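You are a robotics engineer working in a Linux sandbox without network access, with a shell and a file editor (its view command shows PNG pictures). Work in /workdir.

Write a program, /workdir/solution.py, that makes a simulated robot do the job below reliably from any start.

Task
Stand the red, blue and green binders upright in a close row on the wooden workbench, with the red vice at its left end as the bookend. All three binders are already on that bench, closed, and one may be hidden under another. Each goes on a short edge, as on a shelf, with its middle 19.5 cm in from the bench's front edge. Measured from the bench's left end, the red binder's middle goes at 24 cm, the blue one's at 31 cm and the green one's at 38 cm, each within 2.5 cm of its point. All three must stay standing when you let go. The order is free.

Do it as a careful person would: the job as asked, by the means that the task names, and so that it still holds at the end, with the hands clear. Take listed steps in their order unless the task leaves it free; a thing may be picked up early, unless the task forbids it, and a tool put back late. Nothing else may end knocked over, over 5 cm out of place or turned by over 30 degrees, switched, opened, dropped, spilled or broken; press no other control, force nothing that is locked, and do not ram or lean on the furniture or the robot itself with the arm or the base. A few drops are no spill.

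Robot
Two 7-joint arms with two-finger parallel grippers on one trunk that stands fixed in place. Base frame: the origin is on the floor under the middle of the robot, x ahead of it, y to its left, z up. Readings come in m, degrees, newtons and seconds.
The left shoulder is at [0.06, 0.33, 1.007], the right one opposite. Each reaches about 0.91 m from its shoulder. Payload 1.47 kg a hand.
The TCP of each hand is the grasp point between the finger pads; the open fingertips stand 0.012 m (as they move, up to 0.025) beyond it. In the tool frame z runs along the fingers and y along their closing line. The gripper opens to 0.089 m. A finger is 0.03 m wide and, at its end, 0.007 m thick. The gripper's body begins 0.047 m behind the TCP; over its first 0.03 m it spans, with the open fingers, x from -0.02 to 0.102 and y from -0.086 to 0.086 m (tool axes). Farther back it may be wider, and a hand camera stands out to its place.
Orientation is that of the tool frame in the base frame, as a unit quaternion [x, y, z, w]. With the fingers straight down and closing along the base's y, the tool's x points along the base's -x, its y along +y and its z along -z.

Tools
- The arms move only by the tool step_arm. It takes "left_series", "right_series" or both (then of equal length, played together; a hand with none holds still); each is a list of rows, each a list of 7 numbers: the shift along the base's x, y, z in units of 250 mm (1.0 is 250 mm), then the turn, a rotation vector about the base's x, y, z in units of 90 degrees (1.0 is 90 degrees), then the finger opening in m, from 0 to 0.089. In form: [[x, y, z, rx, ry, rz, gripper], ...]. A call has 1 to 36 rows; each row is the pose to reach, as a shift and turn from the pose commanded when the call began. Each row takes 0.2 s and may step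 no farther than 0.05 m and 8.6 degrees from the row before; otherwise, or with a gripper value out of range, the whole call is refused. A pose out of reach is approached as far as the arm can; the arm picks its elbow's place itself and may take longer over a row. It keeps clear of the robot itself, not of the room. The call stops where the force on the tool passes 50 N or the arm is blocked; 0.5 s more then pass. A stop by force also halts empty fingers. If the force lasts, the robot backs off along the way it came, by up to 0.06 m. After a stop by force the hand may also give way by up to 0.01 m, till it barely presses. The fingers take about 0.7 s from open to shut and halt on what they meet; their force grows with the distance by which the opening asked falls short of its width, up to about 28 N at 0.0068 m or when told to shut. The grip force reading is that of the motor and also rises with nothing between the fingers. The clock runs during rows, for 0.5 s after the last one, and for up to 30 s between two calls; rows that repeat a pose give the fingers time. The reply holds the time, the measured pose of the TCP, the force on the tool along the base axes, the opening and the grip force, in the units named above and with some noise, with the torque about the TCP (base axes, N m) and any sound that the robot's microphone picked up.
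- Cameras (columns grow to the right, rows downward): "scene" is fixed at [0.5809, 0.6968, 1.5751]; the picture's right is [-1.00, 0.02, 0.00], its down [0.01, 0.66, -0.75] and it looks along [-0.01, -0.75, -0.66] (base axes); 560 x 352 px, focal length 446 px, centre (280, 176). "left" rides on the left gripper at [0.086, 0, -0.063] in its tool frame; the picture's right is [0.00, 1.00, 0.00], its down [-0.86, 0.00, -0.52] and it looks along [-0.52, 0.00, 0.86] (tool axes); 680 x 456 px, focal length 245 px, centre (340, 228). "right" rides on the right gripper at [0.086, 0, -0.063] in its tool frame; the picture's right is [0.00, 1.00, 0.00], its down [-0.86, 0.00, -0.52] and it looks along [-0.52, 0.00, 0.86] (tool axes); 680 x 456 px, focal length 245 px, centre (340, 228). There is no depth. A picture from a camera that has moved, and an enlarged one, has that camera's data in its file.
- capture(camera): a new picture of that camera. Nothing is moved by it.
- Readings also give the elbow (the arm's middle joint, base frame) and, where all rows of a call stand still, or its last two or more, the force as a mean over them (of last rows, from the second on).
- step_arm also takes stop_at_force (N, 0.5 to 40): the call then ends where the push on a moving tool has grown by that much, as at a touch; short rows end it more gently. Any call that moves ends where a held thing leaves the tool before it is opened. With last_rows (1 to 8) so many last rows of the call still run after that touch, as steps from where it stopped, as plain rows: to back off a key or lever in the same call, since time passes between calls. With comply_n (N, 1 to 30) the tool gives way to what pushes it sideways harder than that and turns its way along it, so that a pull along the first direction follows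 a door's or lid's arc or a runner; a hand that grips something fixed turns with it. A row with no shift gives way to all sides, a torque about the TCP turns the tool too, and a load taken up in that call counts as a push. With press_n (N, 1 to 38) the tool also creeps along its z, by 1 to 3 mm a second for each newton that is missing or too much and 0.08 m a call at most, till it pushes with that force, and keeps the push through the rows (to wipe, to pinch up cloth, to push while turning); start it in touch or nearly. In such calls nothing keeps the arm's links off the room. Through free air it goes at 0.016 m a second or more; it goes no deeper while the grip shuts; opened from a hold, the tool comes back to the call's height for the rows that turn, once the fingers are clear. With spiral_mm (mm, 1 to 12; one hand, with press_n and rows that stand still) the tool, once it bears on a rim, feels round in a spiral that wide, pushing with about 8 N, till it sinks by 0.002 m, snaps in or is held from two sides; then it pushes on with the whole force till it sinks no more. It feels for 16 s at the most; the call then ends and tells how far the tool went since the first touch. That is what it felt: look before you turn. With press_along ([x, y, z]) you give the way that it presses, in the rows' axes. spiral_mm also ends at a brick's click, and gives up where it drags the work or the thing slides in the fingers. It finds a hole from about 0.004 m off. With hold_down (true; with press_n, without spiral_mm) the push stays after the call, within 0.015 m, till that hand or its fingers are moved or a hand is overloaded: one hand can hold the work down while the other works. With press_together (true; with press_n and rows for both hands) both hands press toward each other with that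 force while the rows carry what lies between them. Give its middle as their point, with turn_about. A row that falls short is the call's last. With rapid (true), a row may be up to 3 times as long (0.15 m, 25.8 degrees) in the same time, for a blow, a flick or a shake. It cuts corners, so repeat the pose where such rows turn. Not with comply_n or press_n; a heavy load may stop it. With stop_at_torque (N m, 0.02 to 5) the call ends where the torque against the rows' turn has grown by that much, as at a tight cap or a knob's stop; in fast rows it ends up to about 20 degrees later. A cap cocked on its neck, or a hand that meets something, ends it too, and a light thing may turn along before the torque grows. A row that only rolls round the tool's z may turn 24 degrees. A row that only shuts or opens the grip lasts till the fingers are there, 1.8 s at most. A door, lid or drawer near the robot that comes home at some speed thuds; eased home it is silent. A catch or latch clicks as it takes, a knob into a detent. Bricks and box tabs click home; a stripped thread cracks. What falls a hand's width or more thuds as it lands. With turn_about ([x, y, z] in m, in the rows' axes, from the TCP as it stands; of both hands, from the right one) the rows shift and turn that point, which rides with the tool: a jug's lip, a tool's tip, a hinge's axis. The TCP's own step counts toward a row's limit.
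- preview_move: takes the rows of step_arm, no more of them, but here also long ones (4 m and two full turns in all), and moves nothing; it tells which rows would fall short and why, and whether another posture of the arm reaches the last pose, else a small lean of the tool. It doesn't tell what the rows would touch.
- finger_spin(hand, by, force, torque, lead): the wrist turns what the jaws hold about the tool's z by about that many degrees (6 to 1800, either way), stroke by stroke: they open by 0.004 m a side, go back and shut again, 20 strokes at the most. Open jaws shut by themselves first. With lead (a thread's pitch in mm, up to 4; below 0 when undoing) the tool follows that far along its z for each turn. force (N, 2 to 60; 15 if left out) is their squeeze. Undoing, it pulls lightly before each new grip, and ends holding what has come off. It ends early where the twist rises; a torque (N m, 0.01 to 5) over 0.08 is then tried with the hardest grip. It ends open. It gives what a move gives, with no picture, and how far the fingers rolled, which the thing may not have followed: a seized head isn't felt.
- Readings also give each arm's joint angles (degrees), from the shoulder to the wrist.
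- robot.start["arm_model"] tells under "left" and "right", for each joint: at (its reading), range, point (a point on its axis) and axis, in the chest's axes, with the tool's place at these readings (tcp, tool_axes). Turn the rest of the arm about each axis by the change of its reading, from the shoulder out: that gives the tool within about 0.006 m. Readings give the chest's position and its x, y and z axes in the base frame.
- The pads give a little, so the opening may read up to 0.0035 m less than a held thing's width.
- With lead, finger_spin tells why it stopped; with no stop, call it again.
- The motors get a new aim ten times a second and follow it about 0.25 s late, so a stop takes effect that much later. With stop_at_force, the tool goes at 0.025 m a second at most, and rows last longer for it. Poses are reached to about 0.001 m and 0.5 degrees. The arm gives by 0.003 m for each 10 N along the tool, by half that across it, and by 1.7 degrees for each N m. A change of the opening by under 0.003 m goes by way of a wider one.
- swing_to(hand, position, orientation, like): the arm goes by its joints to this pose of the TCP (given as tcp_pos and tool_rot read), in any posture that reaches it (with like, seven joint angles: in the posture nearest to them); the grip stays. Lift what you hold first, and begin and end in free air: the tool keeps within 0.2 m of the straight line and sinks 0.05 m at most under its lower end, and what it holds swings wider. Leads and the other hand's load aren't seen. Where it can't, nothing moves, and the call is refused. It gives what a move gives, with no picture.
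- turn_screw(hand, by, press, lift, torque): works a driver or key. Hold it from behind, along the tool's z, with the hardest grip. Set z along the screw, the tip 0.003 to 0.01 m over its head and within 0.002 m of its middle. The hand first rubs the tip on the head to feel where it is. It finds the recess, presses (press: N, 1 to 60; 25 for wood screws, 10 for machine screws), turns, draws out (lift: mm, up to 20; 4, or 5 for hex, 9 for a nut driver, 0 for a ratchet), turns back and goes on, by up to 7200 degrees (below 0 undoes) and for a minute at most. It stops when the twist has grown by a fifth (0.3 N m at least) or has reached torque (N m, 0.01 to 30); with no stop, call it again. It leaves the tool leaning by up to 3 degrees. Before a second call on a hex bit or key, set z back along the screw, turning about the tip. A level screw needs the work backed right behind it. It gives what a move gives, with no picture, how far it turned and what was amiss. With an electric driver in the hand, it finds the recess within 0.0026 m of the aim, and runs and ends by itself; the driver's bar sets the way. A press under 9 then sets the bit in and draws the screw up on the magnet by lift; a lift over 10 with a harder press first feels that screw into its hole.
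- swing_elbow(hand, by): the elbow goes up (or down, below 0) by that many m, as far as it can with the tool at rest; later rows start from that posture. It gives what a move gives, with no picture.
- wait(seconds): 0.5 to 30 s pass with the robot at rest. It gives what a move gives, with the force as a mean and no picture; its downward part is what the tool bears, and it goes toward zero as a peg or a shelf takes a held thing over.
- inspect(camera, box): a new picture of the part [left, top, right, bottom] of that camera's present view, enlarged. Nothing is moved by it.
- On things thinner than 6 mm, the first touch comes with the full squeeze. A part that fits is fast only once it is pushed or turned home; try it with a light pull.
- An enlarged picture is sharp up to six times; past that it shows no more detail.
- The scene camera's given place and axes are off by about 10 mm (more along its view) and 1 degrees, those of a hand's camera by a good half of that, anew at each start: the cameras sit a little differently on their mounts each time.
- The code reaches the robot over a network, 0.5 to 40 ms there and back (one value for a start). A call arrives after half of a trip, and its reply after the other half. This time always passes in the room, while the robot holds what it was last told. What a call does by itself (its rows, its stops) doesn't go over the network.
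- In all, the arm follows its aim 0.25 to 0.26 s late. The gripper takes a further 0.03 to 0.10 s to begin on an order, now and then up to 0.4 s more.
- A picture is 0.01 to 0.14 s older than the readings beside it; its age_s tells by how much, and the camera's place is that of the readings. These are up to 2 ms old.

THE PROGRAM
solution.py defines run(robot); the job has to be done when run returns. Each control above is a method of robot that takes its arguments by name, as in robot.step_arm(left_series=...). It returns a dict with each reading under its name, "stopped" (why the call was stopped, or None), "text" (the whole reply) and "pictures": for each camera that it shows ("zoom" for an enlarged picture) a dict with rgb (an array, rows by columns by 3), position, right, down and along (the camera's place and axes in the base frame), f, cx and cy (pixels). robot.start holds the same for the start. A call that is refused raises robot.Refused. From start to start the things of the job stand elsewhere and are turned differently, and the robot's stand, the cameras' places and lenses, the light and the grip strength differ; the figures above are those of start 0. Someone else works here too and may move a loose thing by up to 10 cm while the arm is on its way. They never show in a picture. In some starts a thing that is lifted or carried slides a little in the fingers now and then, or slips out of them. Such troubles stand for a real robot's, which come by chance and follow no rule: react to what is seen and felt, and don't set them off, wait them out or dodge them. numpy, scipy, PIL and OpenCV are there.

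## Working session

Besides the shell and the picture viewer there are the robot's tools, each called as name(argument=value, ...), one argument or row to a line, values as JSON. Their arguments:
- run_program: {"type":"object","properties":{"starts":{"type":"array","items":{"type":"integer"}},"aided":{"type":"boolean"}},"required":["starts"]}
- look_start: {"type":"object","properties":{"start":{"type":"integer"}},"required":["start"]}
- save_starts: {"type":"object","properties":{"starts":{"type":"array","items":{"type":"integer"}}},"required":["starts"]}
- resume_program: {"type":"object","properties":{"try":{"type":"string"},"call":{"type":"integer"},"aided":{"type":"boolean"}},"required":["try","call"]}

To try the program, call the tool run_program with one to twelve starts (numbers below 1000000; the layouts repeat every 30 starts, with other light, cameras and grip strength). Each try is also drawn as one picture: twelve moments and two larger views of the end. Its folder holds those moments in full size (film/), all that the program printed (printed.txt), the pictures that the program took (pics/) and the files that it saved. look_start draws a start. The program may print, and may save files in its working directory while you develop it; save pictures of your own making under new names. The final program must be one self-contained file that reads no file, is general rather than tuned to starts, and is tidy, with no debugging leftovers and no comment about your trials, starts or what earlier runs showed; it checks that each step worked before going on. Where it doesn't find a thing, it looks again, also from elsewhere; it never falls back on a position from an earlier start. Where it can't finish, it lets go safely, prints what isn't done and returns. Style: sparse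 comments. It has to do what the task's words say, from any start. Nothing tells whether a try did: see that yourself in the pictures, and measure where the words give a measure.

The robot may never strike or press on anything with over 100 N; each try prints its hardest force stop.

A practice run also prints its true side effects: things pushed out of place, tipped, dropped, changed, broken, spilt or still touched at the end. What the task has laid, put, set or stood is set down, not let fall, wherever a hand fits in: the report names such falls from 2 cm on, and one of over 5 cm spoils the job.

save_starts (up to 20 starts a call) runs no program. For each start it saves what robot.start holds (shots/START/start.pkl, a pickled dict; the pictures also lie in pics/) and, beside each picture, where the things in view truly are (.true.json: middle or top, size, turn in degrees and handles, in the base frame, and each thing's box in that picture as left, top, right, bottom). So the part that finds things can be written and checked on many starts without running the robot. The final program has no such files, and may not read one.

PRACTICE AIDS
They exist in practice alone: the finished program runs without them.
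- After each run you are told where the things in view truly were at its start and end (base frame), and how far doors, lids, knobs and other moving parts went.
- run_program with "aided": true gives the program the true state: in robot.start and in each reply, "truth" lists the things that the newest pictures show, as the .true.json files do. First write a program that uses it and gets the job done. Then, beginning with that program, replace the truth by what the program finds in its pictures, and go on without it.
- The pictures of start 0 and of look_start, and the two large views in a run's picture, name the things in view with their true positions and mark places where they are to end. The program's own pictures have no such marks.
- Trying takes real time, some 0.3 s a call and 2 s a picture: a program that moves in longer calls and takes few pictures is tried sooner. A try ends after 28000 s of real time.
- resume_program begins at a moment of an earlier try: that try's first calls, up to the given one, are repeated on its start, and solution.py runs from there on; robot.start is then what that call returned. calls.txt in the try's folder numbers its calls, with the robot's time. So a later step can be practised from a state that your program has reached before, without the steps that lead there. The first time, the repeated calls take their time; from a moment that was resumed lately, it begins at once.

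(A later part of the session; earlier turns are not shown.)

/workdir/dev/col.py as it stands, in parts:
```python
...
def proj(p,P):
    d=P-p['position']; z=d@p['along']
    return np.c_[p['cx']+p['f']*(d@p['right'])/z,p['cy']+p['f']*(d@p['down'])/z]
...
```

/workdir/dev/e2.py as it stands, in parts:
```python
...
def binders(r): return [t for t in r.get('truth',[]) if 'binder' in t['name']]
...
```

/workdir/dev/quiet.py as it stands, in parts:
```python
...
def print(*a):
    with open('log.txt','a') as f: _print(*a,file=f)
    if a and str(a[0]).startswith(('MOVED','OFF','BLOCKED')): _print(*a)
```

```bash
cd /workdir; cat > dev/p1_geom.py <<'E'
"""Stand the red, blue and green binders in a row beside the vice.

Poses are 4x4 matrices in the bench frame: its origin is the front left corner of the bench top,
x points into the bench, y to the left and z up. A binder's x runs from its open edge to its spine,
its y from foot to head, and its z through the covers.
"""
import itertools

import cv2
import numpy as np
from numpy.linalg import inv, norm
from scipy.ndimage import map_coordinates
from scipy.optimize import least_squares
from scipy.spatial.transform import Rotation

X, Y, Z = np.eye(3)
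HANDS = ("left", "right")
PLACES = {"red": (0.195, -0.24), "blue": (0.195, -0.31), "green": (0.195, -0.38)}
HALF = np.array([0.115, 0.145, 0.025])
BENCH_HEIGHT, BENCH_DEPTH, BENCH_LENGTH = 0.9, 0.65, 1.5


# ---------------------------------------------------------------- geometry

def pose(rotation=np.eye(3), position=(0, 0, 0)):
    T = np.eye(4)
    T[:3, :3], T[:3, 3] = rotation, position
    return T


def shift(x, y=None, z=None):
    return pose(position=x if y is None else (x, y, z))


def turn(axis, degrees):
    return pose(Rotation.from_rotvec(np.radians(degrees) * np.asarray(axis)).as_matrix())


def nudge(six):
    return pose(Rotation.from_rotvec(six[3:]).as_matrix(), six[:3])


def spin(T):
    return pose(T[:3, :3])


def apply(T, points):
    return points @ T[:3, :3].T + T[:3, 3]


def rotvec(A, B):
    return Rotation.from_matrix(B[:3, :3] @ A[:3, :3].T).as_rotvec()


def distance(A, B):
    return norm(A[:3, 3] - B[:3, 3])


def angle(A, B):
    return np.degrees(norm(rotvec(A, B)))


def blend(A, B, share):
    rotation = Rotation.from_rotvec(share * rotvec(A, B)).as_matrix() @ A[:3, :3]
    return pose(rotation, A[:3, 3] + share * (B[:3, 3] - A[:3, 3]))


def densify(path, step, degrees):
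    out = [path[0]]
    for A, B in zip(path, path[1:]):
        n = max(1, int(np.ceil(max(distance(A, B) / step, angle(A, B) / degrees))))
        out += [blend(A, B, k / n) for k in range(1, n + 1)]
    return out


def extent(T):
    """Half the size of a binder along the frame's axes."""
    return np.abs(T[..., :3, :3]) @ HALF


def underside(T):
    return T[2, 3] - extent(T)[2]


def resting(T, x, y, height):
    """The binder turned like T, over (x, y), with its lowest point at this height."""
    return pose(T[:3, :3], (x, y, height + extent(T)[2]))


def lean(T, axis):
    """Degrees between one of a binder's axes and the vertical."""
    return np.degrees(np.arccos(min(1.0, abs(T[2, axis]))))


def levelled(T):
    """T turned the least that makes one of its axes vertical."""
    k = np.argmax(np.abs(T[2, :3]))
    axis = np.cross(T[:3, k] * np.sign(T[2, k]), Z)
    return pose(turn(axis / max(norm(axis), 1e-12), lean(T, k))[:3, :3] @ T[:3, :3], T[:3, 3])


class Box:
    def __init__(self, T, half=HALF):
        self.T, self.inverse, self.half = T, inv(T), np.asarray(half)

    @classmethod
    def between(cls, low, high):
        low, high = np.array(low), np.array(high)
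        return cls(shift((low + high) / 2), (high - low) / 2)

    def corners(self):
        return apply(self.T, np.array(list(itertools.product((-1, 1), repeat=3))) * self.half)

    def clearance(self, points):
        out = np.abs(apply(self.inverse, points)) - self.half
        return norm(np.maximum(out, 0), axis=-1) + np.minimum(out.max(axis=-1), 0)

    def hides(self, eye, points):
        start = apply(self.inverse, eye)
        ray = apply(self.inverse, points) - start
        ray[np.abs(ray) < 1e-9] = 1e-9
        a, b = (-self.half - start) / ray, (self.half - start) / ray
        enter, leave = np.minimum(a, b).max(axis=-1), np.maximum(a, b).min(axis=-1)
        return (enter < leave) & (enter < 0.99) & (leave > 0)


BENCH = Box.between((0, -BENCH_LENGTH, -0.3), (BENCH_DEPTH, 0, 0))
VICE = Box.between((-0.06, -0.168, 0), (0.125, -0.01, 0.125))
BINS = Box.between((0.38, -0.55, 0), (BENCH_DEPTH, 0, 0.16))

E
cat > dev/p2_vision.py <<'E'

# ---------------------------------------------------------------- pictures

GREY, DARK, WOOD, RED, BLUE, GREEN, UNSEEN = range(7)
LABELS = {"wood": WOOD, "red": RED, "blue": BLUE, "green": GREEN}
CONTRAST = {"wood": (1, 0, -1.15), "red": (1, -1.5, 0), "blue": (-1.5, 0, 1), "green": (-0.75, 1, -0.75)}
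FACES = [(axis, side) for axis in range(3) for side in (-1, 1)]
PAGES = [(0, -1), (1, 1)]
FLIPS = [np.eye(4), turn(X, 180), turn(Y, 180), turn(Z, 180)]


def face_samples(spacing):
    points, normals, areas, pages = [], [], [], []
    for axis, side in FACES:
        counts = [1 if k == axis else max(2, round(2 * HALF[k] / spacing)) for k in range(3)]
        ticks = [[side * HALF[k]] if k == axis else ((np.arange(n) + 0.5) * 2 / n - 1) * HALF[k]
                 for k, n in enumerate(counts)]
        grid = list(itertools.product(*ticks))
        points += grid
        normals += [side * np.eye(3)[axis]] * len(grid)
        areas += [4 * HALF.prod() / HALF[axis] / len(grid)] * len(grid)
        pages += [(axis, side) in PAGES] * len(grid)
    return np.array(points), np.array(normals), np.array(areas), np.array(pages)


COARSE, FINE = face_samples(0.045), face_samples(0.012)


class Camera:
    """What is learnt about a hand camera: the error of its mount and how warm wood looks in it."""

    def __init__(self, rgb):
        self.error = np.eye(4)
        r, _, b = np.moveaxis(cv2.GaussianBlur(rgb, (0, 0), 1.5) + 4.0, 2, 0)
        warmth = np.log(r / b)
        warmth = warmth[(warmth > -0.3) & (warmth < 0.7) & (r > 60)]
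        self.wood = 0.22
        for _ in range(8):
            cold, warm = warmth[warmth < self.wood], warmth[warmth >= self.wood]
            if cold.size and warm.size:
                self.wood = 0.4 * np.median(cold) + 0.6 * np.median(warm)


class View:
    def __init__(self, camera, picture):
        axes = Rotation.from_matrix(np.column_stack([picture[k] for k in ("right", "down", "along")]))
        self.camera, self.given = camera, pose(axes.as_matrix(), picture["position"])
        self.f, self.centre = picture["f"], np.array([picture["cx"], picture["cy"]]) - 0.5
        rgb = cv2.GaussianBlur(np.asarray(picture["rgb"], np.float32), (0, 0), 0.7)
        self.contrast = {name: rgb @ np.float32(weights) for name, weights in CONTRAST.items()}
        r, g, b = np.moveaxis(rgb + 4, 2, 0)
        self.labels = np.select(
            [(r > 1.8 * g) & (r > 1.8 * b), (b > 1.35 * g) & (b > 1.8 * r), (g > 1.35 * r) & (g > 1.22 * b),
             r + g + b < 150, np.log(r / b) > camera.wood],
            [RED, BLUE, GREEN, DARK, WOOD], GREY)
        self.place(np.eye(4))

    def place(self, bench):
        self.T = inv(bench) @ self.given @ self.camera.error
        self.eye = self.T[:3, 3]

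    def project(self, points):
        local = (points - self.eye) @ self.T[:3, :3]
        return self.centre + self.f * local[..., :2] / np.maximum(local[..., 2:], 1e-3)

    def read(self, labels, pixels):
        col, row = np.moveaxis(np.rint(np.clip(pixels, -1, 9999)).astype(int), -1, 0)
        inside = (col >= 0) & (row >= 0) & (col < labels.shape[1]) & (row < labels.shape[0])
        return np.where(inside, labels[row * inside, col * inside], UNSEEN)

    def binder_labels(self, colour):
        """The labels, without the vice and the bins where these have the binder's colour."""
        mask = np.zeros(self.labels.shape, np.uint8)
        for box in (VICE, BINS) if colour == "red" else (BINS,):
            outline = np.clip(self.project(box.corners()), -20000, 20000).astype(np.int32)
            cv2.fillConvexPoly(mask, cv2.convexHull(outline), 1)
        return np.where((mask > 0) & (self.labels == LABELS[colour]), UNSEEN, self.labels)

    def find_edge(self, name, points, along, inward, reach):
        """Where the named colour ends, near each point of an edge: pixels, normals and success."""
        at = self.project(points)
        normal = (self.project(points + 0.002 * along) - at) @ np.array([[0, 1], [-1, 0]])
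        normal /= np.maximum(norm(normal, axis=1, keepdims=True), 1e-9)
        outward = np.sum(normal * (at - self.project(points + 0.002 * inward)), axis=1, keepdims=True)
        normal *= np.where(outward < 0, -1, 1)
        steps = np.arange(-reach - 4, reach + 4.01, 0.5)
        line = at[:, None] + steps[:, None] * normal[:, None]
        labels = self.read(self.labels, line)
        own, seen = labels == LABELS[name], labels != UNSEEN
        k = np.arange(8, len(steps) - 8)
        ends = (own[:, k] & own[:, k - 2] & own[:, k - 4] & ~own[:, k + 1] & ~own[:, k + 3] & ~own[:, k + 5]
                & seen[:, k + 8])
        best = k[np.argmin(np.where(ends, np.abs(steps[k]), np.inf), axis=1)]
        profile = map_coordinates(self.contrast[name], [line[..., 1], line[..., 0]], order=1, mode="nearest")
        window = best[:, None] + np.arange(-6, 7)
        fall = np.maximum(np.take_along_axis(-np.gradient(profile, axis=1), window, 1), 0) ** 3 + 1e-9
        offset = (fall * steps[window]).sum(axis=1) / fall.sum(axis=1)
        return at + offset[:, None] * normal, normal, ends.any(axis=1), seen[:, len(steps) // 2]


class Edges:
    """Points on a thing's edges, paired with the places where the views show these edges."""

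    def __init__(self):
        self.parts, self.expected = [], 0

    def add(self, view, name, T, points, along, inward, reach, boxes):
        world = apply(T, points)
        pixels, normals, found, seen = view.find_edge(name, world, T[:3, :3] @ along, T[:3, :3] @ inward, reach)
        for box in boxes:
            seen &= ~box.hides(view.eye, world)
        self.expected += seen.sum()
        keep = found & seen
        if keep.sum() >= 2:
            self.parts.append((view, points[keep], pixels[keep], normals[keep]))

    def misses(self, T):
        return np.concatenate([np.zeros(0)] + [np.sum((view.project(apply(T, points)) - pixels) * normals, axis=1)
                                               for view, points, pixels, normals in self.parts])


def binder_edges(views, colour, T, others, reach):
    edges = Edges()
    for view in views:
        eye = apply(inv(T), view.eye)
        shown = [(axis, side) for axis, side in FACES if side * eye[axis] > HALF[axis] and (axis, side) not in PAGES]
        for axis, side in shown:
            thin = (side * eye[axis] - HALF[axis]) / norm(eye) < (0.06 if axis == 2 else 0.12)
            for border, sign in FACES:
                if thin or border == axis or (border, sign) in shown:
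                    continue
                run = 3 - axis - border
                points = np.zeros((int(HALF[run] / 0.006), 3))
                points[:, axis], points[:, border] = side * HALF[axis], sign * HALF[border]
                points[:, run] = np.linspace(0.01 - HALF[run], HALF[run] - 0.01, len(points))
                edges.add(view, colour, T, points, np.eye(3)[run], -sign * np.eye(3)[border], reach, others + [VICE])
    return edges


def bench_edges(views, binders, reach):
    edges, boxes = Edges(), binders + [VICE, BINS]
    front, end = np.outer(np.arange(0.2, 1.3, 0.015), -Y), np.outer(np.arange(0.14, 0.4, 0.008), X)
    for view in views:
        # Seen from outside, the wood of the top runs on down the side of the slab.
        if view.eye[0] > -0.015:
            edges.add(view, "wood", np.eye(4), front, Y, X, reach, boxes)
        if view.eye[1] < 0.015:
            edges.add(view, "wood", np.eye(4), end, X, -Y, reach, boxes)
    return edges


def find_bench(views):
    """The bench's rough pose in the base frame, or None."""
    cell = 0.005
    xs, ys = np.arange(0.2, 1.6, cell), np.arange(1.1, -1.6, -cell)
    grid = np.stack(np.meshgrid(xs, ys, [BENCH_HEIGHT], indexing="ij"), axis=-1)[:, :, 0]
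    size = (round(BENCH_LENGTH / cell), round(BENCH_DEPTH / cell))
    best, bench = 0.1 / cell ** 2, None
    for view in views:
        view.place(np.eye(4))
    for yaw in range(-20, 21, 2):
        labels = np.array([view.read(view.labels, view.project(apply(turn(Z, yaw), grid))) for view in views])
        votes = np.float32((labels == WOOD).sum(axis=0) - (labels == GREY).sum(axis=0))
        total = cv2.boxFilter(votes, -1, size, anchor=(0, 0), normalize=False, borderType=cv2.BORDER_CONSTANT)
        if total.max() > best:
            best, corner = total.max(), grid[np.unravel_index(total.argmax(), total.shape)]
            bench = turn(Z, yaw) @ shift(corner)
    return bench


class Search:
    """Scores poses of one binder by how much of its colour they explain, and looks for the best."""

    def __init__(self, views, colour, others):
        self.views, self.colour, self.others = views, colour, others
        self.labels = [view.binder_labels(colour) for view in views]
        self.random = np.random.default_rng(0)
        cover = np.array([-0.6, -0.2, -1.5, -0.6, -0.6, -0.6, 0])
        side, pages = np.array([0, -0.2, -1.5, -0.6, -0.6, -0.6, 0]), np.array([0.3, -0.2, -0.5, -0.6, -0.6, -0.6, 0])
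        cover[LABELS[colour]], side[LABELS[colour]], pages[LABELS[colour]] = 1, 1, -1
        self.worth = np.array([cover, side, pages])

    def score(self, poses, exact=False):
        """In binder covers seen squarely; `exact` tells the page edges from the spine and foot."""
        points, normals, areas, pages = FINE if exact else COARSE
        kind = 2 * pages if exact else 1 * (normals[:, 2] == 0)
        axes = np.swapaxes(poses[:, :3, :3], 1, 2)
        points, normals = points @ axes + poses[:, None, :3, 3], normals @ axes
        total = np.zeros(len(poses))
        for view, labels in zip(self.views, self.labels):
            ray = view.eye - points
            weight = areas * np.sum(ray * normals, axis=-1) * 0.25 / norm(ray, axis=-1) ** 3
            which, sample = np.nonzero(weight > 0)
            facing = points[which, sample]
            worth = self.worth[kind[sample], view.read(labels, view.project(facing))]
            for box in self.others:
                worth[box.hides(view.eye, facing)] = 0
            total += np.bincount(which, worth * weight[which, sample], len(poses))
        return total / (4 * HALF[0] * HALF[1])

    def seeds(self, height, count):
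        """Places on a level plane that look like the binder's colour."""
        spots = self.random.uniform((-0.15, -1.25, height), (0.45, -0.05, height), (20000, 3))
        votes = sum(view.read(labels, view.project(spots)) == LABELS[self.colour]
                    for view, labels in zip(self.views, self.labels))
        if votes.sum() < 10:
            return None
        return spots[self.random.choice(len(spots), count, p=votes ** 2 / np.sum(votes ** 2)), :2]

    def climb(self, roll, pitch, height, tilt_spread):
        def poses(rows):
            T = np.tile(np.eye(4), (len(rows), 1, 1))
            T[:, :3, :3] = Rotation.from_euler("ZYX", rows[:, 2:], degrees=True).as_matrix()
            T[:, :2, 3], T[:, 2, 3] = rows[:, :2], height + extent(T)[:, 2]
            return T

        count = 1500 if tilt_spread else 600
        spots = self.seeds(height + extent(turn(Y, pitch) @ turn(X, roll))[2], count)
        if spots is None:
            return None
        rows = np.column_stack([spots, self.random.uniform(-90, 90, count), np.tile([pitch, roll], (count, 1))])
        spread = np.array([0.05, 0.05, 20, 0.25 * tilt_spread, tilt_spread])
        rows += self.random.normal(size=rows.shape) * spread
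        for _ in range(9):
            elite = rows[np.argsort(-self.score(poses(rows)))[:20]]
            spread *= 0.68
            rows = np.vstack([elite, np.repeat(elite, 12, axis=0) + self.random.normal(size=(240, 5)) * spread])
        return poses(elite[:1])[0]

    def best_flip(self, T, like):
        options = np.array([T @ flip for flip in FLIPS])
        return options[np.argmax(self.score(options, True) - 0.0002 * np.array([angle(o, like) for o in options]))]

    def fit(self, T, free):
        """Fit to the edges, in all six freedoms or only those of a thing at rest. Gives a share of edges met."""
        for reach in (9, 5, 3):
            edges = binder_edges(self.views, self.colour, T, self.others, reach)

            def moved(x, start=T):
                six = x if free else np.array([x[0], x[1], 0, 0, 0, x[2]])
                return pose(nudge(six)[:3, :3] @ start[:3, :3], start[:3, 3] + six[:3])

            prior = np.repeat([40, 8], 3) if free else np.array([40, 40, 8])
            T = moved(least_squares(lambda x: np.concatenate([edges.misses(moved(x)), prior * x]),
                                    np.zeros(len(prior)), loss="cauchy", f_scale=reach / 4, x_scale=0.01).x)
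        met = np.sum(np.abs(edges.misses(T)) < 1.0)
        return T, met / max(edges.expected, 25)

    def at_rest(self, T):
        level = levelled(T)
        return resting(level, *T[:2, 3], 2 * HALF[2] * max(0, round(underside(level) / (2 * HALF[2]))))

    def settle(self, T, like):
        """The fitted pose near T: square on its support, unless the edges clearly say otherwise."""
        T = self.best_flip(T, like)
        if angle(T, levelled(T)) > 6:
            T, met = self.fit(T, True)
            if angle(T, levelled(T)) > 3:
                return T, met
        square, met = self.fit(self.at_rest(T), False)
        loose, met_loose = self.fit(square, True)
        if met_loose > met + 0.15 and angle(loose, square) > 3:
            return loose, met_loose
        return square, met

    def locate(self, expected=None):
        """The binder's pose and the share of its edges met, or (None, 0)."""
        like = np.eye(4) if expected is None else expected
        found = []
        if expected is not None:
            T, met = self.settle(expected, like)
            if met > 0.6:
                return T, met
            found.append((self.score(T[None], True)[0] + 0.05, T, met))
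        ways = [(0, 0, 0, 0), (0, 0, 0.05, 0), (0, 0, 0.1, 0), (90, 0, 0, 0), (0, 90, 0, 0),
                (45, 0, 0, 25), (135, 0, 0, 25)]
        for way in ways:
            T = self.climb(*way)
            if T is not None:
                T, met = self.settle(T, like)
                odd = 0.03 * (angle(T, levelled(T)) > 3)
                found.append((self.score(T[None], True)[0] - odd, T, met))
        found = [f for f in found if f[0] > 0.04]
        return max(found, key=lambda f: f[0] + 0.2 * f[2])[1:] if found else (None, 0)


def calibrate(views, cameras, bench, binders):
    """Fit the cameras' mounts, the bench and the binders together. Gives the bench and how well it is met."""
    def planar(x):
        return shift(x[0], x[1], 0), turn(Z, np.degrees(x[2]))

    for reach in (14, 9, 5, 3, 3):
        boxes = {colour: Box(T) for colour, T in binders.items()}
        for view in views:
            view.place(bench)
        rim = bench_edges(views, list(boxes.values()), reach)
        outlines = {colour: binder_edges(views, colour, T, [b for c, b in boxes.items() if c != colour], reach)
                    for colour, T in binders.items()}
        errors, start, poses = [camera.error for camera in cameras], bench, dict(binders)

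        def misses(x):
            nonlocal bench
            mounts, (move, rotate), rest = x[:12].reshape(2, 6), planar(x[12:15]), x[15:].reshape(-1, 3)
            bench = start @ move @ rotate
            for camera, error, six in zip(cameras, errors, mounts):
                camera.error = error @ nudge(six)
            for view in views:
                view.place(bench)
            for (colour, T), (move, rotate) in zip(poses.items(), map(planar, rest)):
                binders[colour] = move @ shift(T[:3, 3]) @ rotate @ spin(T)
            return np.concatenate([rim.misses(np.eye(4)), 30 * x] + [outlines[c].misses(binders[c]) for c in poses])

        misses(least_squares(misses, np.zeros(15 + 3 * len(poses)), loss="cauchy", f_scale=reach / 4,
                             x_scale=0.01, max_nfev=20).x)
    close = np.abs(rim.misses(np.eye(4))) < 1.0
    on_end = np.concatenate([np.zeros(0, bool)] + [points[:, 0] > 0 for _, points, _, _ in rim.parts])
    return bench, min(np.sum(close & on_end), np.sum(close & ~on_end))

E
cat > dev/tv.py <<'E'
import pickle,sys,time,glob
exec(open('/workdir/dev/p1_geom.py').read()+open('/workdir/dev/p2_vision.py').read())
np.set_printoptions(precision=4,suppress=True,linewidth=200)
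def desc(T):
    return None if T is None else f"{T[:3,3].round(4)} zyx {Rotation.from_matrix(T[:3,:3]).as_euler('ZYX',degrees=True).round(1)}"
def load(path,verbose=True):
    X0,Y0,v=pickle.load(open(path,'rb'))
    cams={h:Camera(p['rgb']) for h,p in v[:2]}
    views=[View(cams[h],p) for h,p in v]
    t=time.time()
    bench=find_bench(views[:2])
    if verbose: print(path,'wood',[round(c.wood,2) for c in cams.values()],'rough',bench[:2,3]-(X0,Y0),np.degrees(bench[1,0]).round(1),round(time.time()-t,1))
    for w in views: w.place(bench)
    B={}
    for c in ('red','blue'):
        t=time.time()
        T,met=Search(views[:2],c,[Box(b) for b in B.values()]).locate()
        if verbose: print('  ',c,desc(T),round(met,2),round(time.time()-t,1))
        B[c]=T
    t=time.time()
    bench,n=calibrate(views,list(cams.values()),bench,B)
    print('  bench err',bench[:2,3]-(X0,Y0),np.degrees(bench[1,0]).round(2),n,round(time.time()-t,1))
    if verbose:
      for c in cams.values(): print('   mount',c.error[:3,3],np.degrees(rotvec(np.eye(4),c.error)).round(2))
    for c in ('red','blue','green'):
        t=time.time()
        T,met=Search([views[4],views[7]],c,[Box(b) for k,b in B.items() if k!=c]).locate(B.get(c))
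        if verbose: print('  ',c,desc(T),round(met,2),round(time.time()-t,1))
    return views,cams,bench,B
if __name__=='__main__':
    for f in sorted(glob.glob('/workdir/runs/008_*/views.pkl')): load(f)
E
python3 dev/tv.py
```

```text
/workdir/runs/008_start0/views.pkl wood [np.float64(0.29), np.float64(0.3)] rough [0. 0.] 0.0 0.9
   red [ 0.0683 -0.3098  0.025 ] zyx [-0.1  0.   0. ] 0.38 1.9
   blue [ 0.0574 -0.6128  0.075 ] zyx [-0.1  0.   0. ] 0.42 2.1
  bench err [0.0013 0.0026] -0.11 73 1.9
   mount [ 0.0003 -0.0006 -0.0097] [-0.14  0.32  0.23]
   mount [-0.0031  0.0054 -0.0063] [0.61 0.1  0.02]
   red [ 0.0709 -0.3217  0.025 ] zyx [-0.1  0.   0. ] 0.91 0.1
   blue [ 0.0609 -0.6096  0.075 ] zyx [-0.  0.  0.] 0.98 0.1
   green [-0.0511 -0.8526  0.145 ] zyx [-82.   0.  90.] 0.0 1.7
/workdir/runs/008_start19/views.pkl wood [np.float64(0.26), np.float64(0.22)] rough [0.005 0.005] 0.0 0.6
   red [ 0.0576 -0.3081  0.025 ] zyx [0.6 0.  0. ] 0.26 2.0
   blue [ 0.0548 -0.6239  0.0614] zyx [   1.     0.3 -171.8] 0.49 2.6
  bench err [0.0006 0.0021] -0.04 70 3.9
   mount [ 0.0033  0.0025 -0.0152] [0.56 0.27 0.51]
   mount [-0.0028 -0.0017 -0.0198] [-0.01 -0.04  0.59]
   red [ 0.0704 -0.3237  0.025 ] zyx [0. 0. 0.] 0.89 0.2
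   blue [ 0.0608 -0.6189  0.0763] zyx [   0.1    0.8 -176.2] 0.74 0.2
   green [-0.0366 -0.9232  0.145 ] zyx [-88.8   0.   90. ] 0.0 1.9
/workdir/runs/008_start2/views.pkl wood [np.float64(0.22), np.float64(0.27)] rough [ 0.    -0.015] 0.0 0.8
   red [ 0.0758 -0.3083  0.0458] zyx [-1.7 18.3 -2.8] 0.33 2.6
   blue [ 0.0625 -0.6057  0.075 ] zyx [-0.2  0.   0. ] 0.39 3.3
  bench err [0.0013 0.0008] -0.23 113 2.6
   mount [-0.0036 -0.0021 -0.01  ] [-0.94 -0.05 -0.02]
   mount [-0.0032  0.0033 -0.0076] [ 0.35 -0.52  0.18]
   red [ 0.0704 -0.3222  0.025 ] zyx [-179.9   -0.   180. ] 0.87 0.2
   blue [ 0.0609 -0.6076  0.075 ] zyx [0.1 0.  0. ] 0.99 0.1
   green [-0.0349 -0.9364  0.145 ] zyx [-95.5   0.   90. ] 0.0 1.8
/workdir/runs/008_start22/views.pkl wood [np.float64(0.28), np.float64(0.32)] rough [ 0.01  -0.005] 0.0 0.7
   red [ 0.0635 -0.31    0.025 ] zyx [0.3 0.  0. ] 0.42 2.0
   blue [ 0.0534 -0.5975  0.075 ] zyx [0.2 0.  0. ] 0.54 2.1
  bench err [0.0021 0.003 ] -0.23 106 2.0
   mount [-0.0035 -0.0028 -0.0081] [ 0.49  0.12 -0.36]
   mount [-0.0048  0.0005 -0.0054] [-0.49  0.82  0.39]
   red [ 0.0706 -0.3232  0.025 ] zyx [0.1 0.  0. ] 0.92 0.1
   blue [ 0.0609 -0.6082  0.075 ] zyx [0.1 0.  0. ] 0.89 0.1
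   green [-0.0486 -0.8949  0.145 ] zyx [-91.9   0.   90. ] 0.0 1.7
/workdir/runs/008_start3/views.pkl wood [np.float64(0.24), np.float64(0.2)] rough [ 0.   -0.01] 0.0 0.7
   red [ 0.0664 -0.2983  0.025 ] zyx [0.1 0.  0. ] 0.43 2.2
   blue [ 0.0642 -0.6018  0.0775] zyx [  -0.9    1.2 -170.7] 0.62 2.0
  bench err [-0.0025  0.0022] 0.4 108 3.8
   mount [ 0.0074 -0.0029 -0.0121] [-0.05 -0.48  0.19]
   mount [-0.0012 -0.0026 -0.0139] [ 0.02 -0.57 -0.64]
   red [ 0.0719 -0.3186  0.025 ] zyx [-0.3  0.   0. ] 0.86 0.1
   blue [ 0.0621 -0.62    0.0743] zyx [  -0.1    0.3 -174.1] 0.69 0.1
   green [-0.0552 -0.8946  0.1693] zyx [-91.9  13.6  86.3] 0.0 1.6
/workdir/runs/008_start5/views.pkl wood [np.float64(0.26), np.float64(0.17)] rough [0.005 0.   ] 0.0 0.7
   red [ 0.062  -0.3122  0.025 ] zyx [-0.3  0.   0. ] 0.39 1.8
   blue [ 0.0516 -0.6023  0.075 ] zyx [0.1 0.  0. ] 0.28 2.2
  bench err [-0.0003  0.0011] -0.01 70 2.3
   mount [-0.0005 -0.007  -0.0112] [-0.77  0.27 -0.13]
   mount [-0.0011  0.0015 -0.014 ] [-0.03  0.67  0.09]
   red [ 0.0719 -0.3229  0.025 ] zyx [0. 0. 0.] 0.88 0.2
   blue [ 0.0616 -0.6095  0.075 ] zyx [0.1 0.  0. ] 0.99 0.1
   green [-0.0775 -0.8677  0.1671] zyx [-92.3  11.5  79.4] 0.0 1.9
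```

```bash
cd /workdir && ls -la . dev runs | head -120 && wc -l dev/*.py
```

```text
.:
total 40
drwxr-xr-x  7 agent agent 4096 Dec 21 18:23 .
drwxr-xr-x 22 root  root  4096 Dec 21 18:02 ..
drwxr-xr-x  2 agent agent 4096 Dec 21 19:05 dev
drwxr-xr-x  2 agent agent 4096 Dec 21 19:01 pics
drwxr-xr-x 31 agent agent 4096 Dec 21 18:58 runs
-rw-r--r--  1 agent agent  405 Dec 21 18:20 sheet.py
drwxr-xr-x 42 agent agent 4096 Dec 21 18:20 shots
-rw-r--r--  1 agent agent 3606 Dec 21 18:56 solution.py
drwxr-xr-x  3 agent agent 4096 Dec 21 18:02 start0
-rw-r--r--  1 agent agent  741 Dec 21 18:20 tab.py

dev:
total 72
drwxr-xr-x 2 agent agent  4096 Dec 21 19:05 .
drwxr-xr-x 7 agent agent  4096 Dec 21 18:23 ..
-rw-r--r-- 1 agent agent  1450 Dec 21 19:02 col.py
-rw-r--r-- 1 agent agent  1134 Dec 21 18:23 e1.py
-rw-r--r-- 1 agent agent  4102 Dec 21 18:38 e2.py
-rw-r--r-- 1 agent agent   867 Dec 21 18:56 e3.py
-rw-r--r-- 1 agent agent   706 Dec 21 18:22 k1.py
-rw-r--r-- 1 agent agent  1180 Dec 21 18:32 k2.py
-rw-r--r-- 1 agent agent  1408 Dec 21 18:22 kin.py
-rw-r--r-- 1 agent agent  2585 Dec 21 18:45 lib0.py
-rw-r--r-- 1 agent agent  3923 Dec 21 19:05 p1_geom.py
-rw-r--r-- 1 agent agent 16165 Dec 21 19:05 p2_vision.py
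-rw-r--r-- 1 agent agent   154 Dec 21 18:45 quiet.py
-rw-r--r-- 1 agent agent  1612 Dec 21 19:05 tv.py

runs:
total 124
drwxr-xr-x 31 agent agent 4096 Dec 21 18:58 .
drwxr-xr-x  7 agent agent 4096 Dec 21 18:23 ..
drwxr-xr-x  3 agent agent 4096 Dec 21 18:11 002_start1
drwxr-xr-x  4 agent agent 4096 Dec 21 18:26 004_start0
drwxr-xr-x  4 agent agent 4096 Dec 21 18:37 005_start22
drwxr-xr-x  4 agent agent 4096 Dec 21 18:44 006_start0
drwxr-xr-x  4 agent agent 4096 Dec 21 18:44 006_start1
drwxr-xr-x  4 agent agent 4096 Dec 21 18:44 006_start2
drwxr-xr-x  4 agent agent 4096 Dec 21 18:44 006_start22
drwxr-xr-x  4 agent agent 4096 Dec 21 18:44 006_start3
drwxr-xr-x  4 agent agent 4096 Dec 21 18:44 006_start4
drwxr-xr-x  4 agent agent 4096 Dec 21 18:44 006_start5
drwxr-xr-x  4 agent agent 4096 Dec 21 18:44 006_start6
drwxr-xr-x  4 agent agent 4096 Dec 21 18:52 007_start10
drwxr-xr-x  4 agent agent 4096 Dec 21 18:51 007_start12
drwxr-xr-x  4 agent agent 4096 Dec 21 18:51 007_start13
drwxr-xr-x  4 agent agent 4096 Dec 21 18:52 007_start14
drwxr-xr-x  4 agent agent 4096 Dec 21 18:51 007_start15
drwxr-xr-x  4 agent agent 4096 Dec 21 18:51 007_start16
drwxr-xr-x  4 agent agent 4096 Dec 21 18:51 007_start17
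drwxr-xr-x  4 agent agent 4096 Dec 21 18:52 007_start18
drwxr-xr-x  4 agent agent 4096 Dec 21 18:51 007_start19
drwxr-xr-x  4 agent agent 4096 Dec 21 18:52 007_start7
drwxr-xr-x  4 agent agent 4096 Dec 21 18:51 007_start8
drwxr-xr-x  4 agent agent 4096 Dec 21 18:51 007_start9
drwxr-xr-x  4 agent agent 4096 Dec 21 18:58 008_start0
drwxr-xr-x  4 agent agent 4096 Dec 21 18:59 008_start19
drwxr-xr-x  4 agent agent 4096 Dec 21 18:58 008_start2
drwxr-xr-x  4 agent agent 4096 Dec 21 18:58 008_start22
drwxr-xr-x  4 agent agent 4096 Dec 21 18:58 008_start3
drwxr-xr-x  4 agent agent 4096 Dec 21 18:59 008_start5
   21 dev/col.py
   26 dev/e1.py
   87 dev/e2.py
   19 dev/e3.py
   16 dev/k1.py
   24 dev/k2.py
   30 dev/kin.py
   51 dev/lib0.py
  130 dev/p1_geom.py
  318 dev/p2_vision.py
    4 dev/quiet.py
   31 dev/tv.py
  757 total
```

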